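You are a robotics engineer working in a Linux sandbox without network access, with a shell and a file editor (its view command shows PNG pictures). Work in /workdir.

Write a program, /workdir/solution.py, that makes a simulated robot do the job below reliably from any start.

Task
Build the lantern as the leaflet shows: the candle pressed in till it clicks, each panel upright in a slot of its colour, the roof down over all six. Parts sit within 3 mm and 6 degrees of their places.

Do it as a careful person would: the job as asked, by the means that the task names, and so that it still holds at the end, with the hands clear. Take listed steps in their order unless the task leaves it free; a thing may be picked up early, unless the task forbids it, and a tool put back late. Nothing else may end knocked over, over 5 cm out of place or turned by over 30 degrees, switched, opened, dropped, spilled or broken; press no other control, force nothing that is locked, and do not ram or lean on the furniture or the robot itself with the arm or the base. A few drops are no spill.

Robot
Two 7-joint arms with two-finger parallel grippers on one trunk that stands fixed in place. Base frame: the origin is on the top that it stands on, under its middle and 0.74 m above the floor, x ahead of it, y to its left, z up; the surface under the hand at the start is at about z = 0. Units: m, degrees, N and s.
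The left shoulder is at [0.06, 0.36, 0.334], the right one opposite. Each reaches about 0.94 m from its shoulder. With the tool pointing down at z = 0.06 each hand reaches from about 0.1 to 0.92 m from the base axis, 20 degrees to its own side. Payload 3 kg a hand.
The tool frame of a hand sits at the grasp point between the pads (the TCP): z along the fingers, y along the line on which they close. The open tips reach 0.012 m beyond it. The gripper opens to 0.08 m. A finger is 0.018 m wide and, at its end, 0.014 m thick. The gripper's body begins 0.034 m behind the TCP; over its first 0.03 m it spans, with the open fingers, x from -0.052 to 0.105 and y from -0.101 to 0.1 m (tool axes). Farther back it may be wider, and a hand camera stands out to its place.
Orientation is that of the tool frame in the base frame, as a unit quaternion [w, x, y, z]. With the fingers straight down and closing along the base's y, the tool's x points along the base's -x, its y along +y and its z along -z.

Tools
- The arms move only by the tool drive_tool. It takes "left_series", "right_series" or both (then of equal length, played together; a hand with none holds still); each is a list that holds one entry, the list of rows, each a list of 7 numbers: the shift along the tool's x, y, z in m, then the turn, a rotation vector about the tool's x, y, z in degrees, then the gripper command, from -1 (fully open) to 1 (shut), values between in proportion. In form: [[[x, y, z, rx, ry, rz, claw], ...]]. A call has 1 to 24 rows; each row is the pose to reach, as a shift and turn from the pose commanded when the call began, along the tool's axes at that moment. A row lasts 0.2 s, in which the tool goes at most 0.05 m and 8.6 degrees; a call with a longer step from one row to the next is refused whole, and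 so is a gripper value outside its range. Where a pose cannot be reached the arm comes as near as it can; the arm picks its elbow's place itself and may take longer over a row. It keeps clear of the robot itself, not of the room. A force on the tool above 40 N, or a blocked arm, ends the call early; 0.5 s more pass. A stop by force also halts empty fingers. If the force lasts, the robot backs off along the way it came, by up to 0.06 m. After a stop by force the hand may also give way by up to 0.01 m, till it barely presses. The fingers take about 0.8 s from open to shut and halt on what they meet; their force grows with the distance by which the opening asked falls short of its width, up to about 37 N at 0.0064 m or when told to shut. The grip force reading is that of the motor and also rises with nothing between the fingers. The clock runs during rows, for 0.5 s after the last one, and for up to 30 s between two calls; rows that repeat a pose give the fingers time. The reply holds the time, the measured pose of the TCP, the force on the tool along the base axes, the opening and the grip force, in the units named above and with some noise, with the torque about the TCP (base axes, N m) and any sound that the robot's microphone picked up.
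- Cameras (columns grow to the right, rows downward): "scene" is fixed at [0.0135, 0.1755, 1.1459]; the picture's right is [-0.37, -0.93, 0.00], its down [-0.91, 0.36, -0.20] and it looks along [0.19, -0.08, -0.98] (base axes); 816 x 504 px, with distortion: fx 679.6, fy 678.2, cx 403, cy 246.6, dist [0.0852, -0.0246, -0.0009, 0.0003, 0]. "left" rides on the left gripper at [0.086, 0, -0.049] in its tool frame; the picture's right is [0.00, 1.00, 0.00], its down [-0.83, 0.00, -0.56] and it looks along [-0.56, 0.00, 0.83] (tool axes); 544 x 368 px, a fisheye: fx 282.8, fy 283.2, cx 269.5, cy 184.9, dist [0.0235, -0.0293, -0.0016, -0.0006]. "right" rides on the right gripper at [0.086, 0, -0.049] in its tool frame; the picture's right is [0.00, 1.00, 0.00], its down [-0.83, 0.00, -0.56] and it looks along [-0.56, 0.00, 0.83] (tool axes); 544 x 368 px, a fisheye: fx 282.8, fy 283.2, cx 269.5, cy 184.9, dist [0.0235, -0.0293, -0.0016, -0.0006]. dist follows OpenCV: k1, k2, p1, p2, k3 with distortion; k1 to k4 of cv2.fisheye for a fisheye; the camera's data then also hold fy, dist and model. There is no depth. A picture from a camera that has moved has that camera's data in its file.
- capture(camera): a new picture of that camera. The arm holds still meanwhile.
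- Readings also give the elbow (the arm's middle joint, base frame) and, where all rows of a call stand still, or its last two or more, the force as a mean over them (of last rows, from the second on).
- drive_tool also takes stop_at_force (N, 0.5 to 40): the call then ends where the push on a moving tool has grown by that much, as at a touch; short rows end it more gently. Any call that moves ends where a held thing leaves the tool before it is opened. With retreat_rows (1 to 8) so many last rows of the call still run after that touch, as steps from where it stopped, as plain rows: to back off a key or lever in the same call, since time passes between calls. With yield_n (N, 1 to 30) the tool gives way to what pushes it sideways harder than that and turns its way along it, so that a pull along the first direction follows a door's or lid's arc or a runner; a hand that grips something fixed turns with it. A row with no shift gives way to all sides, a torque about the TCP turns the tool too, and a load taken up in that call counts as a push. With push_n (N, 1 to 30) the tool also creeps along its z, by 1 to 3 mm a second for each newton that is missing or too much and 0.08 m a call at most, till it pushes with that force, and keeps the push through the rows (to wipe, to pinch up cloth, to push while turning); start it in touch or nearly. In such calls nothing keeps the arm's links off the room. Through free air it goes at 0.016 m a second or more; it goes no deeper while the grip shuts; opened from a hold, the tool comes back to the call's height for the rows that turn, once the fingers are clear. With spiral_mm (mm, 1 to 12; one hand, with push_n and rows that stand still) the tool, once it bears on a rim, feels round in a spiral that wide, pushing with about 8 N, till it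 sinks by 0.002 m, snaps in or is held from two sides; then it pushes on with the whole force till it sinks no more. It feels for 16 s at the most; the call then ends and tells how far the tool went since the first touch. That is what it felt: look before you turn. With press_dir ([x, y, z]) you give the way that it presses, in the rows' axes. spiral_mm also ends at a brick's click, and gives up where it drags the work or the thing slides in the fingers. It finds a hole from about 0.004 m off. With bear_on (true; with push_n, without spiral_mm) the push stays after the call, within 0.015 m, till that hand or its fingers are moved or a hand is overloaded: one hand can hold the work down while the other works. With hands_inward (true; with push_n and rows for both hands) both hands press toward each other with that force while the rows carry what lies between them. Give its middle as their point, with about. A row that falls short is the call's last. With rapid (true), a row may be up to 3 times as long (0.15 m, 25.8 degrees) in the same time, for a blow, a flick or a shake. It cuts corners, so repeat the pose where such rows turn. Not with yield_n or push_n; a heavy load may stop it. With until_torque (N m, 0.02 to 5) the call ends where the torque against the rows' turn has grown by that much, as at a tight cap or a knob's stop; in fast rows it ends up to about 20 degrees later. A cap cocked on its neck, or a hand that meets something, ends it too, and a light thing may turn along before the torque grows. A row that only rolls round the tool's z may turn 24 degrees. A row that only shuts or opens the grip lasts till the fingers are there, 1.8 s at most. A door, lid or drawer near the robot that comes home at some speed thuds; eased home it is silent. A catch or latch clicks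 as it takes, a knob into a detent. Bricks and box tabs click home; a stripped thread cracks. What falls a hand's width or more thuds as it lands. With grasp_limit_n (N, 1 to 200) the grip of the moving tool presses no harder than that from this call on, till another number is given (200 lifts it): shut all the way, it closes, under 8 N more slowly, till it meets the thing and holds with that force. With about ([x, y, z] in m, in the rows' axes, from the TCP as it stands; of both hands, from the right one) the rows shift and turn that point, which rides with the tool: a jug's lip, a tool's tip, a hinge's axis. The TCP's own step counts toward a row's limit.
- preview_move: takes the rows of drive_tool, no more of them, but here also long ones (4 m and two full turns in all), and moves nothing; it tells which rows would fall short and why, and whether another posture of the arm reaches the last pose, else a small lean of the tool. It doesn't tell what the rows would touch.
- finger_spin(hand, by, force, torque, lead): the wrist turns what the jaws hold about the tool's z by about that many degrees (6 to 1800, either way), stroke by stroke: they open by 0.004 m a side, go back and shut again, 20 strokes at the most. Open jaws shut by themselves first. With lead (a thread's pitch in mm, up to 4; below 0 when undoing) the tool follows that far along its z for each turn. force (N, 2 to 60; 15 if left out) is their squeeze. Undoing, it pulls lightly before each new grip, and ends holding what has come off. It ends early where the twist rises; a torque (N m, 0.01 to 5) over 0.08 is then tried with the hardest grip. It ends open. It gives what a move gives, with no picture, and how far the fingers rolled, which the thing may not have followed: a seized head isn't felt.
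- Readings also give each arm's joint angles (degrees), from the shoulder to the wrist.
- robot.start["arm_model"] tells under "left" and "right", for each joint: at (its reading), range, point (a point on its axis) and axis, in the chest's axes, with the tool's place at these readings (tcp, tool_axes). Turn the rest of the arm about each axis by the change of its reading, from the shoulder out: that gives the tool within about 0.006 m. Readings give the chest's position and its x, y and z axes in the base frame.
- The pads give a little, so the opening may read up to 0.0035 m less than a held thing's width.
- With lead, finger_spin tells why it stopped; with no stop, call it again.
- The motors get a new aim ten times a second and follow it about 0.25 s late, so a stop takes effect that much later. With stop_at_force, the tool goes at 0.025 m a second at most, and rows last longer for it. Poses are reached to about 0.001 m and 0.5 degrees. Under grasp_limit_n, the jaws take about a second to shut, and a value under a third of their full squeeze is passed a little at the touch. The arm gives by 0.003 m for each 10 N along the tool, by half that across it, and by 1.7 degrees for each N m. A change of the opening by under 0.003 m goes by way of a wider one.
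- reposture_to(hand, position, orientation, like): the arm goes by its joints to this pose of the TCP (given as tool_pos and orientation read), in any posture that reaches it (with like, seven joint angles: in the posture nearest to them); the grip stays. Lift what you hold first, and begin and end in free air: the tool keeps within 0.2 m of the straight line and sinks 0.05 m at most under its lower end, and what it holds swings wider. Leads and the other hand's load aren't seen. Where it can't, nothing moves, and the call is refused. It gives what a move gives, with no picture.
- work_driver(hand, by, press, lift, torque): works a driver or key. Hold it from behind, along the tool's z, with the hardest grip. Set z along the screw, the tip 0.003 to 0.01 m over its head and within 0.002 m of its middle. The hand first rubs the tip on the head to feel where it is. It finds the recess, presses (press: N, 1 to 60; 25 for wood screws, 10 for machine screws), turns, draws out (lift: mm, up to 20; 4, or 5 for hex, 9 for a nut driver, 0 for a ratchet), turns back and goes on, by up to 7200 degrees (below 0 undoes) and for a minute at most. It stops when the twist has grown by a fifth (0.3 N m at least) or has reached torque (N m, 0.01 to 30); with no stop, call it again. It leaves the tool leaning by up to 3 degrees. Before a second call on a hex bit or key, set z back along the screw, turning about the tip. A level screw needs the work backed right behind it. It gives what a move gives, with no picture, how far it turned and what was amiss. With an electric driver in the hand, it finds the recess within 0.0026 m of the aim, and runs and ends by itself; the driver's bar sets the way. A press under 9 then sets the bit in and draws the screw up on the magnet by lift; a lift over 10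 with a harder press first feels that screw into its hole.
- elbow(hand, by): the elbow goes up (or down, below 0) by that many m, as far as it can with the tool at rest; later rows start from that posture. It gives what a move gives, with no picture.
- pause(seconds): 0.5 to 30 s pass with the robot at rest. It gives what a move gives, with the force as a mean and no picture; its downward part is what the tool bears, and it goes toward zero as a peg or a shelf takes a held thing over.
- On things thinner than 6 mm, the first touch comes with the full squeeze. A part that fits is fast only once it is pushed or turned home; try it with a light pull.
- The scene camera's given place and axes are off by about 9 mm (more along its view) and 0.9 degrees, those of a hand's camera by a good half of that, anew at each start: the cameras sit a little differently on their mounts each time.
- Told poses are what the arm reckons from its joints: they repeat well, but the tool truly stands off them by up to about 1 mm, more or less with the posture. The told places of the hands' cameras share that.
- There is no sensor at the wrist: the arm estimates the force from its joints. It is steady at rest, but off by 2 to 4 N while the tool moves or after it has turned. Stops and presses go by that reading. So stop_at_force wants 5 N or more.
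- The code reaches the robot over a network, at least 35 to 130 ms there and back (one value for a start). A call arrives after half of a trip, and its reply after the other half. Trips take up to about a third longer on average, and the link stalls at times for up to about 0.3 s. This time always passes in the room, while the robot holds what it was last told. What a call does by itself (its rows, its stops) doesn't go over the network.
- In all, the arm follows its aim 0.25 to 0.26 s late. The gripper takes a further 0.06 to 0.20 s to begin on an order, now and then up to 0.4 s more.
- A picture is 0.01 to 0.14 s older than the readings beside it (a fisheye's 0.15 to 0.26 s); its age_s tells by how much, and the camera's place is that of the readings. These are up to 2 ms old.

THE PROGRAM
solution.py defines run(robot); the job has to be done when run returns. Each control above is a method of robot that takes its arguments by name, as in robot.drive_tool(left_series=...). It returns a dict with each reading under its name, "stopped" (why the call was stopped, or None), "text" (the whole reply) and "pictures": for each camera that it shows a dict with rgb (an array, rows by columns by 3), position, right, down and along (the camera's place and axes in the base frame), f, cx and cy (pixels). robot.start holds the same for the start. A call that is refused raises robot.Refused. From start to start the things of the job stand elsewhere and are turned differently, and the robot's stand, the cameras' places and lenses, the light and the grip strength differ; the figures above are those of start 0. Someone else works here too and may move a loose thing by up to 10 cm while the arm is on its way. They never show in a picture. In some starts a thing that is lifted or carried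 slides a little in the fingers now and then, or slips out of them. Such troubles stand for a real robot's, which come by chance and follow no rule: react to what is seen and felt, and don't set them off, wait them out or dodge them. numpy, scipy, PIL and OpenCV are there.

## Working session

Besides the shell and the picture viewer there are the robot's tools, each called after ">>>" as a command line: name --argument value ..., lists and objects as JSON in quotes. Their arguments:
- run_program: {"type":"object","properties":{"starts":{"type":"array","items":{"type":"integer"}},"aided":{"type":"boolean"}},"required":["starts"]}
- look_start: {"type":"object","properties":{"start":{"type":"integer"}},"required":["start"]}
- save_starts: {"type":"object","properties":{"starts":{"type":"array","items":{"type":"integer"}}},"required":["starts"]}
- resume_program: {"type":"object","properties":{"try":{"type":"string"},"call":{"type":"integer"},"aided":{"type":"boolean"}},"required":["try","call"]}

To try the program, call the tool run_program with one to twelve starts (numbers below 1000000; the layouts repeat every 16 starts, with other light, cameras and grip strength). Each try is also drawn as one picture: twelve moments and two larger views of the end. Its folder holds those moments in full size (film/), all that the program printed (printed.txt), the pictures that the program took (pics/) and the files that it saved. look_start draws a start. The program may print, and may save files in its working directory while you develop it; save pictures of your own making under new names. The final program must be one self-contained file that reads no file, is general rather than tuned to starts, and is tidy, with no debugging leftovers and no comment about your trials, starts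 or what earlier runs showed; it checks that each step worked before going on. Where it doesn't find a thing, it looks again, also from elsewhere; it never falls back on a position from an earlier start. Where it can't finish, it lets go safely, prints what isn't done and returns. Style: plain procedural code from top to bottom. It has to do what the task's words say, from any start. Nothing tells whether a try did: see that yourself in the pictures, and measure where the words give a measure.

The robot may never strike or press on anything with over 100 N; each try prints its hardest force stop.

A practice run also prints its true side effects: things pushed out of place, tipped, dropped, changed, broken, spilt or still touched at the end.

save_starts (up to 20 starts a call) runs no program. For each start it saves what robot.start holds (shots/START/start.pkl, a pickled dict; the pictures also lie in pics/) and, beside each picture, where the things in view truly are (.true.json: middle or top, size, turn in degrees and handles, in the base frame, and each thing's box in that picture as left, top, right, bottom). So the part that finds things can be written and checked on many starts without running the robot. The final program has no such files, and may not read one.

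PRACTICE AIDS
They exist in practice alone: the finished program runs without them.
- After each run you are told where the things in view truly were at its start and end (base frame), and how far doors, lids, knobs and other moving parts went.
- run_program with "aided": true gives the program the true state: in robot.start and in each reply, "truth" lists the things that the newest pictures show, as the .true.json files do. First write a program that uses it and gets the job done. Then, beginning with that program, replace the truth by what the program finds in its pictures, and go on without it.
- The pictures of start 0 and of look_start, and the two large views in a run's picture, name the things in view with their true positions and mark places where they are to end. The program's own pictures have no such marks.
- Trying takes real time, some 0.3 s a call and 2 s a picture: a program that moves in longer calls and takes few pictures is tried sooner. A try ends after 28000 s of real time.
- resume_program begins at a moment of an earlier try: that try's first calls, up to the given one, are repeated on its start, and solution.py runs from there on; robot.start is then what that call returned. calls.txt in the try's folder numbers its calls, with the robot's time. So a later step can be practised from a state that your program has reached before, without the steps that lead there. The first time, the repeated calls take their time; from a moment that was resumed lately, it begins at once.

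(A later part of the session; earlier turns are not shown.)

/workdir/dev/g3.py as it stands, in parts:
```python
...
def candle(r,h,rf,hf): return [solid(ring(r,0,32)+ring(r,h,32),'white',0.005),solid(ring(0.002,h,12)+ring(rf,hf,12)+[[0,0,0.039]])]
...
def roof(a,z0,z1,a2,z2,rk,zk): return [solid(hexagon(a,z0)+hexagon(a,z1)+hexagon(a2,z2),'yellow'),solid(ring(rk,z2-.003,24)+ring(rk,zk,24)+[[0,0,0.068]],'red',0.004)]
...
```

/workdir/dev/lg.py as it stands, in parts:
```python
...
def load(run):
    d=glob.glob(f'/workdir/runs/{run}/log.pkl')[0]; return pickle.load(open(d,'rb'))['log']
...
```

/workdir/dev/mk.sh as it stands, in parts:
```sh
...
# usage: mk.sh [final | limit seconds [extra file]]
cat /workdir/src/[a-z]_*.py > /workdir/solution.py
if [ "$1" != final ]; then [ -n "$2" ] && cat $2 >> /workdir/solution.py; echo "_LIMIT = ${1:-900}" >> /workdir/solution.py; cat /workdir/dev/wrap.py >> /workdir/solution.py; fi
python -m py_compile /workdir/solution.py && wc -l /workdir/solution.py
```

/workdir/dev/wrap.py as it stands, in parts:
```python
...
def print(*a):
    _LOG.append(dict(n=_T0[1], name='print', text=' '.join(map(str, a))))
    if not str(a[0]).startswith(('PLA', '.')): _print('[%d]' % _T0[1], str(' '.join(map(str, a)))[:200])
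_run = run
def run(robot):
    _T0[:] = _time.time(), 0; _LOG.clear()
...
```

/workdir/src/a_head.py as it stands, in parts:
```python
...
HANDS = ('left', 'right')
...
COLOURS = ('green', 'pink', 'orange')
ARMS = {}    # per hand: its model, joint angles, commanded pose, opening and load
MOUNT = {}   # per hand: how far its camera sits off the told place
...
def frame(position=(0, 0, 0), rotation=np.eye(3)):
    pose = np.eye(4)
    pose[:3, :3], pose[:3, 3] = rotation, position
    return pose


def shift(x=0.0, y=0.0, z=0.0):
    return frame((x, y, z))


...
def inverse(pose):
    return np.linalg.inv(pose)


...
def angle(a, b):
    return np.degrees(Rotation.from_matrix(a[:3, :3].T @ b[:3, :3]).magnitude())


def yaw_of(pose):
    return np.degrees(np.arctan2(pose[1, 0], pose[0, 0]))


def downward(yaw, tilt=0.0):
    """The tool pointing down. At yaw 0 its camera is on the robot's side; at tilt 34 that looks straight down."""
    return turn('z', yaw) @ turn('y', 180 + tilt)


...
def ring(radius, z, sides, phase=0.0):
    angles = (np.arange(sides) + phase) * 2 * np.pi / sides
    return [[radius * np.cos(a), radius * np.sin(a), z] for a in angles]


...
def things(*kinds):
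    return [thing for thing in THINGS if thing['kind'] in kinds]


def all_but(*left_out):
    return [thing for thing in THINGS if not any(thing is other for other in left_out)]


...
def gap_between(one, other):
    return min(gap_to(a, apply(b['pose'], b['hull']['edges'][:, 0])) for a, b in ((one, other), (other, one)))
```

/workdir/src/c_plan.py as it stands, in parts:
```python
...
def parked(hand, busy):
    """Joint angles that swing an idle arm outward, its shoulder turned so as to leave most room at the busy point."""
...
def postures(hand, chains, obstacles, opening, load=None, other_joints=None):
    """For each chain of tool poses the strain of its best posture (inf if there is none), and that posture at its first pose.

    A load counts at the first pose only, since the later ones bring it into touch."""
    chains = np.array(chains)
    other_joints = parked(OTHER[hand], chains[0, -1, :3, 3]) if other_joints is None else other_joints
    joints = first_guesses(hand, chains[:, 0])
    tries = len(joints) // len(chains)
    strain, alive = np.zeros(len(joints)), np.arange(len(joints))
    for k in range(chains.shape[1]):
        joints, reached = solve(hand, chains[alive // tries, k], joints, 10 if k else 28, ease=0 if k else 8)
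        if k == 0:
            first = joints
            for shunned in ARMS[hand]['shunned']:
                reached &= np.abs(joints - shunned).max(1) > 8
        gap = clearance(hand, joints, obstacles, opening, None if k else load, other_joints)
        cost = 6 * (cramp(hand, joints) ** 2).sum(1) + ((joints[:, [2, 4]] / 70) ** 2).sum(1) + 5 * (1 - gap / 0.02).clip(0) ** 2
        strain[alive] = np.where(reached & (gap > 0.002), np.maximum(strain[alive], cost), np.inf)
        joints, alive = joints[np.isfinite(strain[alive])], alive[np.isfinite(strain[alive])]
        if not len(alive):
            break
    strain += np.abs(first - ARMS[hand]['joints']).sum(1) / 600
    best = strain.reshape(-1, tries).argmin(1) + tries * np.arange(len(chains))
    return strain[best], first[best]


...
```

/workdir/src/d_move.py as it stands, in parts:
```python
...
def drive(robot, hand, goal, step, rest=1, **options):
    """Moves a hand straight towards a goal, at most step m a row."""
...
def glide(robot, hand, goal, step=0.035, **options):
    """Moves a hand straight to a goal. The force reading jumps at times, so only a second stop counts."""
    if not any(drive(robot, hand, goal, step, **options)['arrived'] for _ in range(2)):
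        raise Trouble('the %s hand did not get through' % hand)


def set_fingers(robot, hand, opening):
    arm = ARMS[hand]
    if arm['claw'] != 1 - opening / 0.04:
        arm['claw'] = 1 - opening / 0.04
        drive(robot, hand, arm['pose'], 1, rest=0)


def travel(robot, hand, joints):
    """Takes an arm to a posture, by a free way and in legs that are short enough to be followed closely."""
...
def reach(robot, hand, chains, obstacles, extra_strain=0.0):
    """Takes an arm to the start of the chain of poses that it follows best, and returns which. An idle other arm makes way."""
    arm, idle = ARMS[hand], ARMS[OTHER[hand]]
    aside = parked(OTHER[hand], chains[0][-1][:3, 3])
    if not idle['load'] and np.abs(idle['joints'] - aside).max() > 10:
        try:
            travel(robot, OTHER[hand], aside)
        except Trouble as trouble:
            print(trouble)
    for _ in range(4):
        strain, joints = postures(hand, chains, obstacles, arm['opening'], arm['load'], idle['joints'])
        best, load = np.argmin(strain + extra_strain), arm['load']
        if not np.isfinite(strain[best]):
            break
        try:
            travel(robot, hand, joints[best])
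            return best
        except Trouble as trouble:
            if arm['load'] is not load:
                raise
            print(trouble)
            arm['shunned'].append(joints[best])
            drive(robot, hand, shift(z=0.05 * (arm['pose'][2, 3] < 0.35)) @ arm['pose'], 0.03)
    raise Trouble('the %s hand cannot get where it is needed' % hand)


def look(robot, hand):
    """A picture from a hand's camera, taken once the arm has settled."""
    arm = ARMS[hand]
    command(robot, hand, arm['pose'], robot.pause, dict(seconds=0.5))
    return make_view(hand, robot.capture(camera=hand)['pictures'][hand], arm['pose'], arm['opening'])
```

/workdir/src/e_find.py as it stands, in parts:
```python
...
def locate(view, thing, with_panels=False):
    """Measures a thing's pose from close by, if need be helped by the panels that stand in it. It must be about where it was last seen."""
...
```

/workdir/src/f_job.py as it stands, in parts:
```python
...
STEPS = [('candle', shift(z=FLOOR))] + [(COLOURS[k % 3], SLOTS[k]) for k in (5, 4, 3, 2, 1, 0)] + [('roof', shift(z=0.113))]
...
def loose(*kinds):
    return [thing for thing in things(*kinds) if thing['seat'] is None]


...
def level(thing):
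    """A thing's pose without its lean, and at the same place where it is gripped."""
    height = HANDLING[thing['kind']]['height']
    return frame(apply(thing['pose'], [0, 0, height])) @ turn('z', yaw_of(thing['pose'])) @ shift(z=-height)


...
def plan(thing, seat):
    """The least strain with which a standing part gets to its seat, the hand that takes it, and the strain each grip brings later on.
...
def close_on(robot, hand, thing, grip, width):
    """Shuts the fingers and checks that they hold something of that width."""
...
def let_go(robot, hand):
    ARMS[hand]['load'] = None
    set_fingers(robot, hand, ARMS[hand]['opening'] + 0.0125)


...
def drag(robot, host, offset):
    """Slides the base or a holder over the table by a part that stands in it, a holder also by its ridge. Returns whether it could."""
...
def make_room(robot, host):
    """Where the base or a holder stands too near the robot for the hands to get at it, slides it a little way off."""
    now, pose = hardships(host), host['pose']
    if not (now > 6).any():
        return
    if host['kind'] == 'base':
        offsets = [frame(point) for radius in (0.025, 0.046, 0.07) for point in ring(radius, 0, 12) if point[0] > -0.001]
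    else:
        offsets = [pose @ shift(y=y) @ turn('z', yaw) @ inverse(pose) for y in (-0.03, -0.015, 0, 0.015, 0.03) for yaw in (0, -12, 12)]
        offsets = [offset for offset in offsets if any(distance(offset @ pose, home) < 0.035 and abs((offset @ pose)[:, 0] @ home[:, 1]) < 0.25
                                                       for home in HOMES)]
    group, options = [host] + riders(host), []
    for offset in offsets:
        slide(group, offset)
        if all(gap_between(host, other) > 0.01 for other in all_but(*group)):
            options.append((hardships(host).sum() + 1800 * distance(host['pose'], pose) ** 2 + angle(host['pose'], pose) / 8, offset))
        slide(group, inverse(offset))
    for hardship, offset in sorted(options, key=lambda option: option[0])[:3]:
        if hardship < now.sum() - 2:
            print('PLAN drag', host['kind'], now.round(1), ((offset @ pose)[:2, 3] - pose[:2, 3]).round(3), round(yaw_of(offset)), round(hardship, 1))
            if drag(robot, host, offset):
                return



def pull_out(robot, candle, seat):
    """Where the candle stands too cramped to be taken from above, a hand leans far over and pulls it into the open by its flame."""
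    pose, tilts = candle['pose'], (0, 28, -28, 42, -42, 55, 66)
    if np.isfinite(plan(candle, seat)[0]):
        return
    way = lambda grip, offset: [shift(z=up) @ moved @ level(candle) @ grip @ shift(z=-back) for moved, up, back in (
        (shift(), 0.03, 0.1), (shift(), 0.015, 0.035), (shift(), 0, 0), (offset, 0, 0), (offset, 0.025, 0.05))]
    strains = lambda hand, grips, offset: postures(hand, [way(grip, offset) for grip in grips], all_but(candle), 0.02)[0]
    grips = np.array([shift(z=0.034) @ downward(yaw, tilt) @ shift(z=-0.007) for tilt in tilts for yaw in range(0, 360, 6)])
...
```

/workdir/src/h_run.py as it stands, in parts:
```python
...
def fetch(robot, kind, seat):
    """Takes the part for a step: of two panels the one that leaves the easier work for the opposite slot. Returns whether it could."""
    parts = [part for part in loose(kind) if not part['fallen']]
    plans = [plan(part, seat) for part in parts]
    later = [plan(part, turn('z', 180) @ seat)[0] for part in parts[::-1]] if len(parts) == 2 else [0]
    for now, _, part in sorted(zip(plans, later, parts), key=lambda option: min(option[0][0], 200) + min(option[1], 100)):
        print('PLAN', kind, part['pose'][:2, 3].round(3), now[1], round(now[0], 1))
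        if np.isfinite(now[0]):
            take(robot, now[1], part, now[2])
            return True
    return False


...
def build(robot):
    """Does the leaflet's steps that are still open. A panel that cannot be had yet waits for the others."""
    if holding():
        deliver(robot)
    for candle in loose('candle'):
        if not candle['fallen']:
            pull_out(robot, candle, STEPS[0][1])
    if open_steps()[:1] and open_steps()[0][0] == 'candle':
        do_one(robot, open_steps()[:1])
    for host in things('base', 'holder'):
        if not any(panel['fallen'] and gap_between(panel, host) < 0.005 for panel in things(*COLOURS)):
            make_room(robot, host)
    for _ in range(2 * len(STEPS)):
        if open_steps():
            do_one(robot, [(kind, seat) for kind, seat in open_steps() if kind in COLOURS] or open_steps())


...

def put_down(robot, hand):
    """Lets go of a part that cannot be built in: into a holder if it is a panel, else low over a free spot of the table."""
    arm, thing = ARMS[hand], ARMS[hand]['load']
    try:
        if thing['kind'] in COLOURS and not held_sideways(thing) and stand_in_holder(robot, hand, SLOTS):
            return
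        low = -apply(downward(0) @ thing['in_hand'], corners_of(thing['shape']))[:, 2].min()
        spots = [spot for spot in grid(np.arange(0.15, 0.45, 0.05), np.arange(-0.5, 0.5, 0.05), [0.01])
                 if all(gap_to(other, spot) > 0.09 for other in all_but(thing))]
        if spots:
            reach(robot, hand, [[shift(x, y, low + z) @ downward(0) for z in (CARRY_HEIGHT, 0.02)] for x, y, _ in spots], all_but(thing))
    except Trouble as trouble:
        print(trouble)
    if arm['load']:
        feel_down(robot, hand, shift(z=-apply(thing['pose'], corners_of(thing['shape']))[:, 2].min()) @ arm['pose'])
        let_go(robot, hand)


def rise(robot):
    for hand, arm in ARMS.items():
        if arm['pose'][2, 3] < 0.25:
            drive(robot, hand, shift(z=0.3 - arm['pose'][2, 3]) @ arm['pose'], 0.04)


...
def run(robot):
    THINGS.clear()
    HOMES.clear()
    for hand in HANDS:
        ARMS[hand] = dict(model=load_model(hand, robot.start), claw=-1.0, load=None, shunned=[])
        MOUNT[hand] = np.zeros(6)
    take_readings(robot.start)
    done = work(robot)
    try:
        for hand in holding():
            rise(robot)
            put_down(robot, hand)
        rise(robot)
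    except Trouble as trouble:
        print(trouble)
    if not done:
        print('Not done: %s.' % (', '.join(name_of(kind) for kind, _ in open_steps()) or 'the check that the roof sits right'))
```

```bash
cd /workdir/dev; python lg.py 034_start123 24 62 | sed 's/head pan.*\]//' | grep -v "pause" | cut -c1-200
```

```text
24 repos r [0.2496, -0.0705, 0.3601] F [2.9, -1.1, 1.7] op 0.08 t 166.5  
26 capture right
26    fit ['base'] [ 349.6 -148.8   -0. ] 59.6 d [-1. -0. -0.] [-0.  -0.  -0.4] [0.69 0.81 0.78 0.68 0.66 0.85]
26    fit ['roof'] [ 244.6 -354.1   -0. ] 5.3 d [-1.4 -2.1 -0. ] [-0.   0.   5.3] [0.   0.95 0.95 1.   1.   1.  ]
26    fit ['holder'] [396.2 207.    0. ] 87.6 d [-1.   3.8  0. ] [ 0.  -0.  -2.4] [0.64 0.62 0.38 0.57 0.64 0.37]
26    fit ['holder'] [282.1 161.4  -0. ] 72.7 d [ 0.1  4.1 -0. ] [-0.  -0.   0.7] [0.61 0.48 0.59 0.47 0.59 0.64]
26    fit ['candle'] [ 37.9 -70.8  -0. ] -0.0 d [-0.1  1.2 -0. ] [ 0. -0. -0.] [0.5  0.84 0.68 0.74 0.71 0.33]
26    fit ['green'] [399.8 292.    6. ] 87.3 d [-4. -0. -0.] [-0.1 -0.  -0.2] [0.71 0.44 0.7  0.   0.31 0.62]
26    fit ['green'] [282.9 161.7   6. ] 72.7 d [ 0.1 -0.7 -0. ] [ 0.1  0.  -0. ] [0.1  0.44 0.75 0.   0.41 0.38]
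26    fit ['pink'] [395.5 206.7   6.1] 87.2 d [-5.5  0.7  0.1] [ 0.6  0.1 -0.4] [0.46 0.45 0.83 0.   0.49 0.68]
26    fit ['pink'] [257.3  79.2   6.1] 73.5 d [-0.4 -0.8  0.1] [-0.1 -0.   0.8] [0.32 0.61 0.91 0.18 0.66 0.75]
26    fit ['orange'] [393.  121.1   6. ] 87.3 d [-3.2 -0.5  0. ] [-0.1  0.1 -0.2] [0.69 0.88 0.99 0.39 0.67 0.94]
26    fit ['orange'] [308.4 243.7   6. ] 73.3 d [ 1.7 -0.6  0. ] [-0.2  0.   0.6] [0.69 0.83 0.64 0.   0.72 0.41]
26    >> PLAN pull left [0.07 0.  ] 3.5
27 drive l [0.2296, 0.7774, 0.2917] F [1.2, -4.2, 5.5] op 0.02 t 193.7  
28 repos r [0.4742, -0.3747, 0.3696] F [1.5, 0.5, -0.5] op 0.08 t 196.7  
29 repos r [0.2906, -0.7816, 0.2582] F [0.6, 0.6, -0.8] op 0.08 t 199.2  
30 repos l [0.3691, 0.0504, 0.4317] F [0.1, -2.5, 1.7] op 0.02 t 202.4  
31 repos l [0.1165, -0.1287, 0.1068] F [-4.3, -1.6, 0.0] op 0.02 t 204.9  
32 drive l [0.0694, -0.0939, 0.0668] F [1.1, 0.1, 0.0] op 0.02 t 208.6  
34 capture left
34    fit ['candle'] [ 38.6 -71.1  -0. ] -0.0 d [ 0.6 -0.2  0. ] [-0. -0. -0.] [0.97]
35 drive l [0.0437, -0.0746, 0.0368] F [-0.4, -0.4, -0.5] op 0.02 t 212.4  
36 drive l [0.0438, -0.0748, 0.0373] F [-1.0, 0.3, 1.3] op 0.0076 t 213.4  
37 drive l [0.1131, -0.0756, 0.0373] F [-0.3, -1.3, 4.3] op 0.0076 t 216.9  
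38 drive l [0.1133, -0.0756, 0.0361] F [-0.1, -1.5, 0.6] op 0.0198 t 217.9  
39 drive l [0.1508, -0.1012, 0.0824] F [-0.3, -1.1, 1.0] op 0.0198 t 220.0  
39    >> PLAN candle [ 0.108 -0.072] left 2.5
40 drive l [0.1507, -0.1011, 0.0823] F [-0.2, -0.6, 0.5] op 0.0527 t 225.2  
41 repos l [0.1249, -0.0979, 0.1775] F [4.5, 0.0, -0.9] op 0.0527 t 228.8  
42 repos l [0.1077, -0.0727, 0.1674] F [6.1, 0.7, 0.5] op 0.0527 t 231.5  
43 drive l [0.1084, -0.0712, 0.0678] F [-0.4, 0.3, 0.9] op 0.0527 t 236.2  
45 capture left
45    fit ['candle'] [108.6 -72.3   0.5] -5.3 d [ 0.8 -0.5 -0. ] [ 0. -0. -5.] [0.73]
46 drive l [0.1083, -0.0722, 0.0532] F [0.3, 0.3, -0.1] op 0.0527 t 238.9  
47 drive l [0.1089, -0.0724, 0.0219] F [-0.4, 0.3, -0.1] op 0.0527 t 241.1  
48 drive l [0.1088, -0.0724, 0.0218] F [-0.7, 0.2, -0.2] op 0.0366 t 242.2  
49 drive l [0.108, -0.0724, 0.0536] F [-0.6, -0.7, -1.5] op 0.0366 t 243.6  
50 drive l [0.1093, -0.0729, 0.1675] F [-0.4, 0.1, -0.8] op 0.0366 t 245.1  
51 repos l [0.3499, -0.1497, 0.1678] F [-0.2, -0.4, 0.2] op 0.0366 t 248.4  
52 drive l [0.3494, -0.1477, 0.0734] F [0.1, -0.2, -0.8] op 0.0366 t 253.0  
54 capture left
54    fit ['candle'] [ 348.4 -147.5   51.7] -20.8 d [-1.1 -0.2  0.6] [0.3 1.  0. ] [0.91]
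54    >> .held candle [-0.0011 -0.0002  0.0006] 1.0378982324145325 0.9117647058823529
54    fit ['base'] [ 349.5 -149.6    0. ] 59.3 d [-0.7 -0.4  0. ] [ 0.  -0.  -0.3] [0.55]
55 drive l [0.3502, -0.1499, 0.058] F [0.0, 0.8, 0.3] op 0.0366 t 255.8  
56 drive l [0.3501, -0.15, 0.0396] F [-1.3, -0.8, 1.1] op 0.0366 t 257.4  
57 drive l [0.3507, -0.1491, 0.0282] F [0.8, 1.2, 0.8] op 0.0366 t 259.4 stopped in row 7 (left hand): the force on the tool changed by as much as was asked; the commanded pose now lies on the row's l
58 drive l [0.3495, -0.149, 0.028] F [0.9, 0.8, -1.6] op 0.0497 t 260.4  
59 drive l [0.3499, -0.1494, 0.0581] F [-0.5, 0.6, -0.9] op 0.0497 t 261.5  
60 drive l [0.3496, -0.1497, 0.1695] F [0.7, -0.1, -0.9] op 0.0497 t 262.9  
60    >> PLAN orange [0.308 0.244] right 0.9
61 drive r [0.2912, -0.7808, 0.258] F [-0.4, -0.6, -1.7] op 0.0244 t 268.5  
62 repos l [0.4392, -0.0126, 0.4411] F [0.6, 1.1, -0.6] op 0.0497 t 271.1  
```

View /workdir/runs/034_start123/film.png

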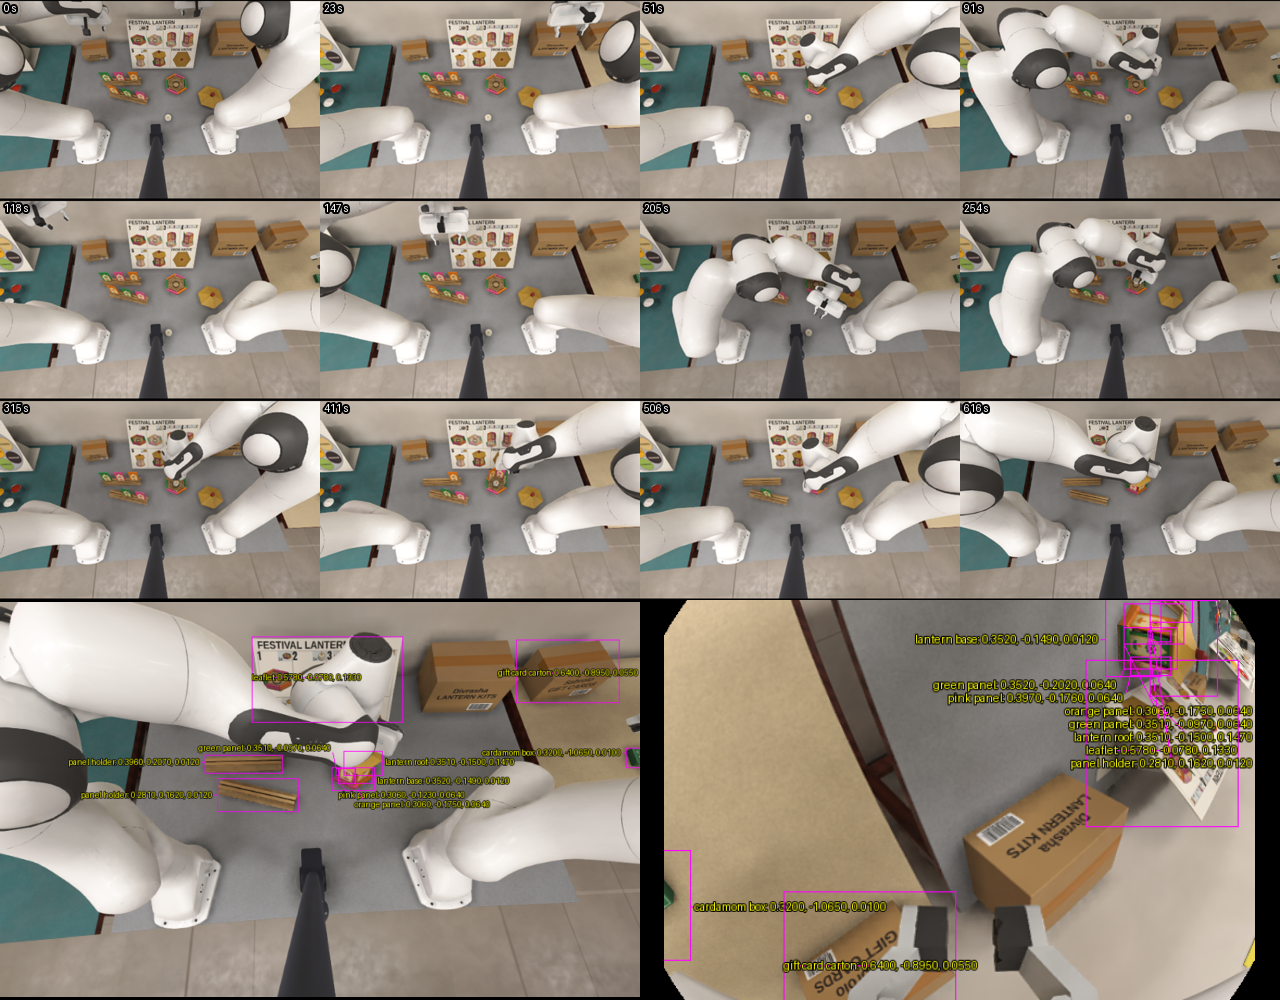

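```bash
cd /workdir/dev; cat ../runs/0[23]*/printed.txt | sed 's/^\[[0-9]*\] //' | grep -v "^calls\|^PLA\|^done\|^\." | cut -c1-90 | sort | uniq -c | sort -rn | head -30; grep -n "print(" ../src/*.py
```

```text
     10 the right arm refused to move: it found no way there; nothing moved
      8 the pink panel is not where it was
      8 neither hand can get the orange panel
      7 the left hand did not get through
      7 neither hand can get the candle
      6 the base or the leaflet is not to be seen
      5 neither hand can get the pink panel
      4 the candle is not where it was
      4 neither hand can get the green panel
      3 the orange panel slipped out of the fingers
      3 the green panel slipped out of the fingers
      2 the roof is not where it was
      2 the base did not look as expected
      1 there is no free way for the right arm
      1 the roof slipped out of the fingers
      1 the roof does not sit right
      1 the right hand cannot get where it is needed
      1 the pink panel slipped out of the fingers
      1 the pink panel did not stay in its place
      1 the left tool went since the first touch: [-0.0042, 0.0021, -0.0057]
      1 the candle does not go into its place
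      1 the base is not where it was
      1 stopped in row 6 (left hand): the force on the tool changed by as much as was asked; the c
      1 stopped in row 2 (left hand): it sank and bears again, or is held from two sides; the comm
      1 right_torque: [0.05, 0.08, -0.05]
      1 right_tool_pos: [0.2913, -0.7815, 0.2571]
      1 right_orientation: [0.025, 0.117, 0.945, 0.303]
      1 right_opening: 0.08
      1 right_mean force: [1.41, 1.77, 0.42]
      1 right_joint angles: [48.0, -27.0, -110.5, 115.2, -1.8, 82.4, -43.6]
../src/d_move.py:81:            print(trouble)
../src/d_move.py:93:            print(trouble)
../src/e_find.py:154:    print('PLAN examine', kind, apply(thing['pose'], middle_of(kind)).round(3), thing['pose'][2, :3].round(2), round(score, 2), shares.round(2))
../src/e_find.py:184:            print('PLAN fallen', kind, apply(pose, middle_of(kind)).round(3), round(score, 2))
../src/f_job.py:187:    print('.held', thing['kind'], (inverse(thing['in_hand']) @ inverse(arm['pose']) @ pose)[:3, 3].round(4), angle(arm['pose'] @ thing['in_hand'], pose), share)
../src/f_job.py:217:    print('PLACED', thing['kind'], ((inverse(seated) @ pose)[:3, 3] * 1e3).round(1), round(angle(pose, seated), 1), round(share, 2))
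../src/f_job.py:338:            print('PLAN drag', host['kind'], now.round(1), ((offset @ pose)[:2, 3] - pose[:2, 3]).round(3), round(yaw_of(offset)), round(hardship, 1))
../src/f_job.py:364:            print('PLAN pull', hand, offset[:2, 3].round(3), round(strain, 1))
../src/g_rescue.py:101:        print('PLAN draw', thing['kind'], offset.round(3), hand, round(strains[hand], 1))
../src/g_rescue.py:127:            print('PLAN pick', thing['kind'], round(option[0], 1), option[1], option[2][:3, 3].round(3), option[3])
../src/h_run.py:10:        print('PLAN', kind, part['pose'][:2, 3].round(3), now[1], round(now[0], 1))
../src/h_run.py:84:        print('PLACED roof', np.round([x, y, z], 4), round(angle(pose, roof['pose']), 1), shares.round(2))
../src/h_run.py:106:        print(trouble)
../src/h_run.py:129:            print(trouble)
../src/h_run.py:147:        print(trouble)
../src/h_run.py:149:        print('Not done: %s.' % (', '.join(name_of(kind) for kind, _ in open_steps()) or 'the check that the roof sits right'))
```

```bash
cd /workdir/dev; grep -l "did not get through" ../runs/0[123]*/printed.txt; grep -H "did not get through" ../runs/0[123]*/printed.txt | cut -c1-120; python lg.py 033_start129 168 182 | sed 's/head pan.*\]//' | cut -c1-200; python - <<'E'
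from lg import *
for d in sorted(glob.glob('/workdir/runs/0[23]*/log.pkl')):
    r=d.split('/')[-2]
    try: L=load(r)
    except Exception: continue
    for i,e in enumerate(L):
        if 'refused' in e:
            prev=[p for p in L[:i] if 'reply' in p and 'right_joint angles' in p['reply']][-1]['reply']; h=e['args']['hand']
            print(r,e['n'],h,'from',np.round(prev[h+'_tool_pos'],2),np.round(prev[h+'_joint angles']),'to',np.round(e['args']['position'],2),np.round(e['args']['like']))
E
```

```text
../runs/013_start3/printed.txt
../runs/016_start10/printed.txt
../runs/016_start5/printed.txt
../runs/016_start6/printed.txt
../runs/018_start0/printed.txt
../runs/024_start110/printed.txt
../runs/013_start3/printed.txt:    raise Trouble('the %s hand did not get through (%s)' % (hand, reply['stopped'] or 'ou
../runs/013_start3/printed.txt:<run_path>.Trouble: the left hand did not get through (out of reach)
../runs/016_start10/printed.txt:[50] the right hand did not get through (out of reach)
../runs/016_start10/printed.txt:[80] the right hand did not get through (out of reach)
../runs/016_start10/printed.txt:[112] the right hand did not get through (out of reach)
../runs/016_start10/printed.txt:[142] the right hand did not get through (out of reach)
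../runs/016_start10/printed.txt:[174] the right hand did not get through (out of reach)
../runs/016_start5/printed.txt:[50] the left hand did not get through (out of reach)
../runs/016_start5/printed.txt:[81] the left hand did not get through (out of reach)
../runs/016_start6/printed.txt:[42] the left hand did not get through (out of reach)
../runs/018_start0/printed.txt:[90] the right hand did not get through (stopped in row 2 (right hand): the force on the 
../runs/018_start0/printed.txt:[127] the right hand did not get through (stopped in row 2 (right hand): the force on the
../runs/024_start110/printed.txt:[110] the left hand did not get through
../runs/024_start110/printed.txt:[156] the left hand did not get through
../runs/024_start110/printed.txt:[182] the left hand did not get through
../runs/024_start110/printed.txt:[206] the left hand did not get through
../runs/024_start110/printed.txt:[231] the left hand did not get through
../runs/024_start110/printed.txt:[254] the left hand did not get through
../runs/024_start110/printed.txt:[287] the left hand did not get through
168 capture right
168    fit ['green'] [139.   88.7   6. ] 90.4 d [0.6 1.7 0. ] [0.5 0.  0. ] [0.7]
169 drive r [0.1396, 0.0888, 0.1373] F [-0.6, -0.3, 0.4] op 0.0245 t 314.7  
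170 drive r [0.1386, 0.0889, 0.1069] F [-1.0, -0.3, 0.0] op 0.0245 t 316.7  
171 drive r [0.1386, 0.0889, 0.1069] F [-0.8, -0.3, 0.0] op 0.0034 t 317.9  
172 drive r [0.1388, 0.0884, 0.1375] F [-0.2, -0.8, -0.7] op 0.0034 t 319.3  
173 drive r [0.1666, 0.0883, 0.2473] F [-0.4, 0.6, 0.7] op 0.0034 t 321.0  
174 reposture_to REFUSED it found no way there; nothing moved
174    >> the right arm refused to move: it found no way there; nothing moved
175 drive r [0.1669, 0.0884, 0.2969] F [-0.9, 0.5, -1.1] op 0.0034 t 322.8  
176 reposture_to REFUSED it found no way there; nothing moved
176    >> the right arm refused to move: it found no way there; nothing moved
177 drive r [0.1665, 0.0883, 0.347] F [0.3, 0.5, -2.0] op 0.0034 t 324.5  
178 repos r [0.2257, 0.0167, 0.245] F [-0.8, -1.3, -2.5] op 0.0034 t 326.9  
179 repos r [0.2848, -0.0513, 0.3159] F [0.1, -0.2, -2.1] op 0.0034 t 328.9  
180 repos r [0.325, -0.106, 0.3049] F [0.2, 1.4, -1.1] op 0.0034 t 330.6  
181 repos r [0.3217, -0.1386, 0.2469] F [0.6, -0.6, -0.6] op 0.0034 t 332.6  
182 drive r [0.3213, -0.1406, 0.1521] F [-0.3, 0.6, 0.5] op 0.0034 t 337.2  
020_start14 229 right from [ 0.43 -0.28  0.19] [ 108.   23. -111.  152.   65.   73.   91.] to [ 0.4  -0.14  0.2 ] [ 69.  11. -58. 138.  56.  84. -23.]
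020_start14 230 right from [ 0.43 -0.28  0.19] [ 108.   23. -111.  152.   65.   73.   91.] to [ 0.4  -0.17  0.19] [ 74.  11. -66. 141.  57.  83.   8.]
020_start14 231 right from [ 0.43 -0.28  0.19] [ 108.   23. -111.  152.   65.   73.   91.] to [ 0.4  -0.14  0.21] [ 82.  11. -70. 138.  56.  84. -23.]
020_start14 232 right from [ 0.43 -0.28  0.19] [ 108.   23. -111.  152.   65.   73.   91.] to [ 0.43 -0.07  0.22] [ 91.  -3. -66. 144.  66.  54.  34.]
028_start113 139 right from [0.17 0.09 0.25] [-18.  20.  98. 132. -24.  63.   5.] to [0.3  0.07 0.4 ] [ 12. -18.  47. 122.   2.  69.  -9.]
028_start113 141 right from [0.17 0.09 0.3 ] [-25.  24. 108. 129. -24.  72.   6.] to [ 0.41 -0.12  0.35] [-26. -25.  71. 128. -20.  84.   5.]
028_start116 290 right from [0.28 0.12 0.3 ] [ 23.   7.  52. 116. -28.  76. -87.] to [0.33 0.01 0.46] [-23.   5. 100. 110. -53. 114.  -1.]
028_start116 292 right from [0.28 0.12 0.35] [ 22.   4.  52. 112. -24.  81. -92.] to [0.25 0.12 0.3 ] [ -32.   27.  103.  129.  -25.   57. -125.]
033_start129 174 right from [0.17 0.09 0.25] [-20.  21. 100. 133. -25.  64.   6.] to [0.31 0.07 0.39] [ 11. -17.  48. 123.   1.  69.  -9.]
033_start129 176 right from [0.17 0.09 0.3 ] [-26.  25. 108. 129. -25.  72.   7.] to [ 0.41 -0.12  0.35] [-26. -24.  71. 128. -21.  84.   5.]
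```

```bash
cd /workdir/dev; python - <<'E'
import re
def edit(p,pairs):
    p='/workdir/src/'+p; s=open(p).read()
    for a,b in pairs:
        assert s.count(a)==1,(p,a,s.count(a)); s=s.replace(a,b)
    s=re.sub(r"\n *print\('(PLAN|PLACED|\.held)[^\n]*","",s)
    open(p,'w').write(s)
edit('c_plan.py',[("""        if k == 0:
            first = joints
            for shunned in ARMS[hand]['shunned']:
                reached &= np.abs(joints - shunned).max(1) > 8
""","""        if k == 0:
            first = joints
"""),("""    strain += np.abs(first - ARMS[hand]['joints']).sum(1) / 600
""","""    strain += np.abs(first - ARMS[hand]['joints']).sum(1) / 600
    for failed in ARMS[hand]['failed']:
        strain += 20 * (np.abs(first - failed).max(1) < 8)
""")])
edit('d_move.py',[("""    if not any(drive(robot, hand, goal, step, **options)['arrived'] for _ in range(2)):
""","""    if not any(drive(robot, hand, goal, step, **options)['arrived'] for _ in range(2)):
        ARMS[hand]['failed'].append(ARMS[hand]['posture'])
"""),("""        try:
            travel(robot, hand, joints[best])
""","""        try:
            arm['posture'] = joints[best]
            travel(robot, hand, arm['posture'])
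"""),("arm['shunned'].append(joints[best])","arm['failed'].append(arm['posture'])")])
edit('a_head.py',[("# per hand: its model, joint angles, commanded pose, opening and load","# per hand: its model, joint angles, pose, opening and load, and the postures that have failed it")])
edit('e_find.py',[]); edit('g_rescue.py',[])
s=open('/workdir/src/f_job.py').read(); s=s[:s.index('def pull_out')]+'''def pulling_way(candle, grip, offset):
    """The tool's way to the candle's flame, on by an offset, and away again."""
    tool = level(candle) @ grip
    return [shift(z=0.03) @ tool @ shift(z=-0.1), shift(z=0.015) @ tool @ shift(z=-0.035), tool,
            offset @ tool, shift(z=0.025) @ offset @ tool @ shift(z=-0.05)]


def leads_into_the_open(candle, offset, seat):
    """Whether the candle can be moved by an offset without running into anything, and can then be taken from above."""
    pose = candle['pose']
    passed = [dict(candle, pose=frame(step) @ pose) for step in np.linspace(0, offset[:3, 3], 8)[1:]]
    if any(gap_between(there, other) < 0.002 for there in passed for other in all_but(candle)):
        return False
    candle['pose'] = offset @ pose
    strain = plan(candle, seat)[0]
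    candle['pose'] = pose
    return strain < 6


def pull_by_flame(robot, hand, candle, grips, offset):
    set_fingers(robot, hand, 0.02)
    grip = grips[reach(robot, hand, [pulling_way(candle, grip, offset) for grip in grips], all_but(candle))]
    glide(robot, hand, pulling_way(candle, grip, offset)[1], 0.02, stop_at_force=10)
    locate(look(robot, hand), candle)
    _, _, at, there, away = pulling_way(candle, grip, offset)
    glide(robot, hand, at, 0.005, stop_at_force=8)
    close_on(robot, hand, candle, grip, 0.009)
    drive(robot, hand, there, 0.008, stop_at_force=12)
    let_go(robot, hand)
    glide(robot, hand, away, 0.01)


def pull_out(robot, candle, seat):
    """Pulls the candle out of a cramped spot by its flame, which a hand can reach by leaning far over."""
    grips = np.array([shift(z=0.034) @ downward(yaw, tilt) @ shift(z=-0.007) for tilt in (0, 28, -28, 42, -42, 55, 66) for yaw in range(0, 360, 6)])
    strains = lambda hand, grips, offset: postures(hand, [pulling_way(candle, grip, offset) for grip in grips], all_but(candle), 0.02)[0]
    usable = {hand: grips[np.isfinite(strains(hand, grips, shift()))] for hand in HANDS}
    for offset in [frame(point) for radius in (0.04, 0.07, 0.1, 0.13) for point in ring(radius, 0, 12)]:
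        options = [(strains(hand, usable[hand], offset).min(), hand) for hand in HANDS if len(usable[hand])]
        strain, hand = min(options, default=(np.inf, None))
        if np.isfinite(strain) and leads_into_the_open(candle, offset, seat):
            return pull_by_flame(robot, hand, candle, usable[hand], offset)
'''
open('/workdir/src/f_job.py','w').write(s)
edit('f_job.py',[("""        if hardship < now.sum() - 2:
            print('PLAN drag', host['kind'], now.round(1), ((offset @ pose)[:2, 3] - pose[:2, 3]).round(3), round(yaw_of(offset)), round(hardship, 1))
            if drag(robot, host, offset):
                return
""","""        if hardship < now.sum() - 2 and drag(robot, host, offset):
            return
""")])
edit('h_run.py',[("""    for candle in loose('candle'):
        if not candle['fallen']:
            pull_out(robot, candle, STEPS[0][1])
""",""),("""    plans = [plan(part, seat) for part in parts]
""","""    if kind == 'candle' and parts and plan(parts[0], seat)[0] > 15:
        pull_out(robot, parts[0], seat)
    plans = [plan(part, seat) for part in parts]
"""),("load=None, shunned=[])","load=None, posture=np.zeros(7), failed=[])"),
("""            put_down(robot, hand)
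        rise(robot)
""","""            put_down(robot, hand)
        rise(robot)
        if done:
            for hand in HANDS:
                travel(robot, hand, parked(hand, things('base')[0]['pose'][:3, 3]))
""")])
E
sed -i 's/shunned=\[\]/posture=np.zeros(7),failed=[]/' lay.py
python - <<'E'
p='/workdir/dev/wrap.py'; s=open(p).read()
s=s.replace("_run = run\n","""def _trace(name, describe):
    f = globals()[name]
    def g(*a, **k):
        print('PLAN', describe(*a, **k)); return f(*a, **k)
    globals()[name] = g
_trace('take', lambda robot, hand, t, later: '%s %s %s %s' % (t['kind'], t['pose'][:2, 3].round(3), hand, round(later.min(), 1)))
_trace('drag', lambda robot, host, offset: 'drag %s %s' % (host['kind'], ((offset @ host['pose'])[:2, 3] - host['pose'][:2, 3]).round(3)))
_trace('pull_by_flame', lambda robot, hand, c, g, offset: 'pull %s %s' % (hand, offset[:2, 3].round(3)))
_trace('examine', lambda robot, t: 'examine %s %s' % (t['kind'], t['pose'][:3, 3].round(3)))
_trace('draw_clear', lambda robot, t, p: 'draw %s' % t['kind'])
_trace('pick_up', lambda robot, t, hand, grip, w, o: 'pick %s %s %s %s' % (t['kind'], hand, grip[:3, 3].round(3), w))
_trace('reseat', lambda robot, roof, pose: 'reseat %s' % (pose[:3, 3] - roof['pose'][:3, 3]).round(4))
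_measure_load = measure_load
def measure_load(view, hand):
    t = ARMS[hand]['load']; before = t['in_hand']
    _measure_load(view, hand)
    print('.held', t['kind'], (inverse(before) @ t['in_hand'])[:3, 3].round(4), round(angle(before, t['in_hand']), 1))
_run = run
""")
open(p,'w').write(s)
E
grep -n "print(" ../src/*.py; grep -n shunned ../src/*.py; ./mk.sh final; python -m pyflakes ../solution.py 2>&1 | head; awk 'length>150' ../solution.py | wc -l; (timeout 500 bash mockall.sh)
```

```text
../src/d_move.py:82:            print(trouble)
../src/d_move.py:95:            print(trouble)
../src/h_run.py:103:        print(trouble)
../src/h_run.py:126:            print(trouble)
../src/h_run.py:147:        print(trouble)
../src/h_run.py:149:        print('Not done: %s.' % (', '.join(name_of(kind) for kind, _ in open_steps()) or 'the check that the roof sits right'))
1608 /workdir/solution.py
python3.13: No module named pyflakes
0
0 built 8 calls 238 pics 38 clock 330 cpu 44  []
1 built 8 calls 230 pics 36 clock 332 cpu 35  []
2 built 8 calls 218 pics 36 clock 303 cpu 36  []
3 built 8 calls 221 pics 36 clock 313 cpu 39  []
4 built 8 calls 241 pics 38 clock 334 cpu 67  []
5 built 8 calls 242 pics 38 clock 346 cpu 45  []
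6 built 8 calls 214 pics 36 clock 306 cpu 37  []
7 built 8 calls 221 pics 36 clock 319 cpu 32  []
8 built 8 calls 233 pics 38 clock 335 cpu 56  []
9 built 8 calls 241 pics 38 clock 353 cpu 60  []
10 built 8 calls 245 pics 38 clock 357 cpu 42  ['there is no free way for the right arm']
11 built 8 calls 224 pics 36 clock 316 cpu 34  []
12 built 8 calls 220 pics 36 clock 322 cpu 34  []
13 built 8 calls 218 pics 36 clock 304 cpu 34  []
14 built 8 calls 224 pics 36 clock 318 cpu 30  []
15 built 8 calls 238 pics 38 clock 342 cpu 63  []
```

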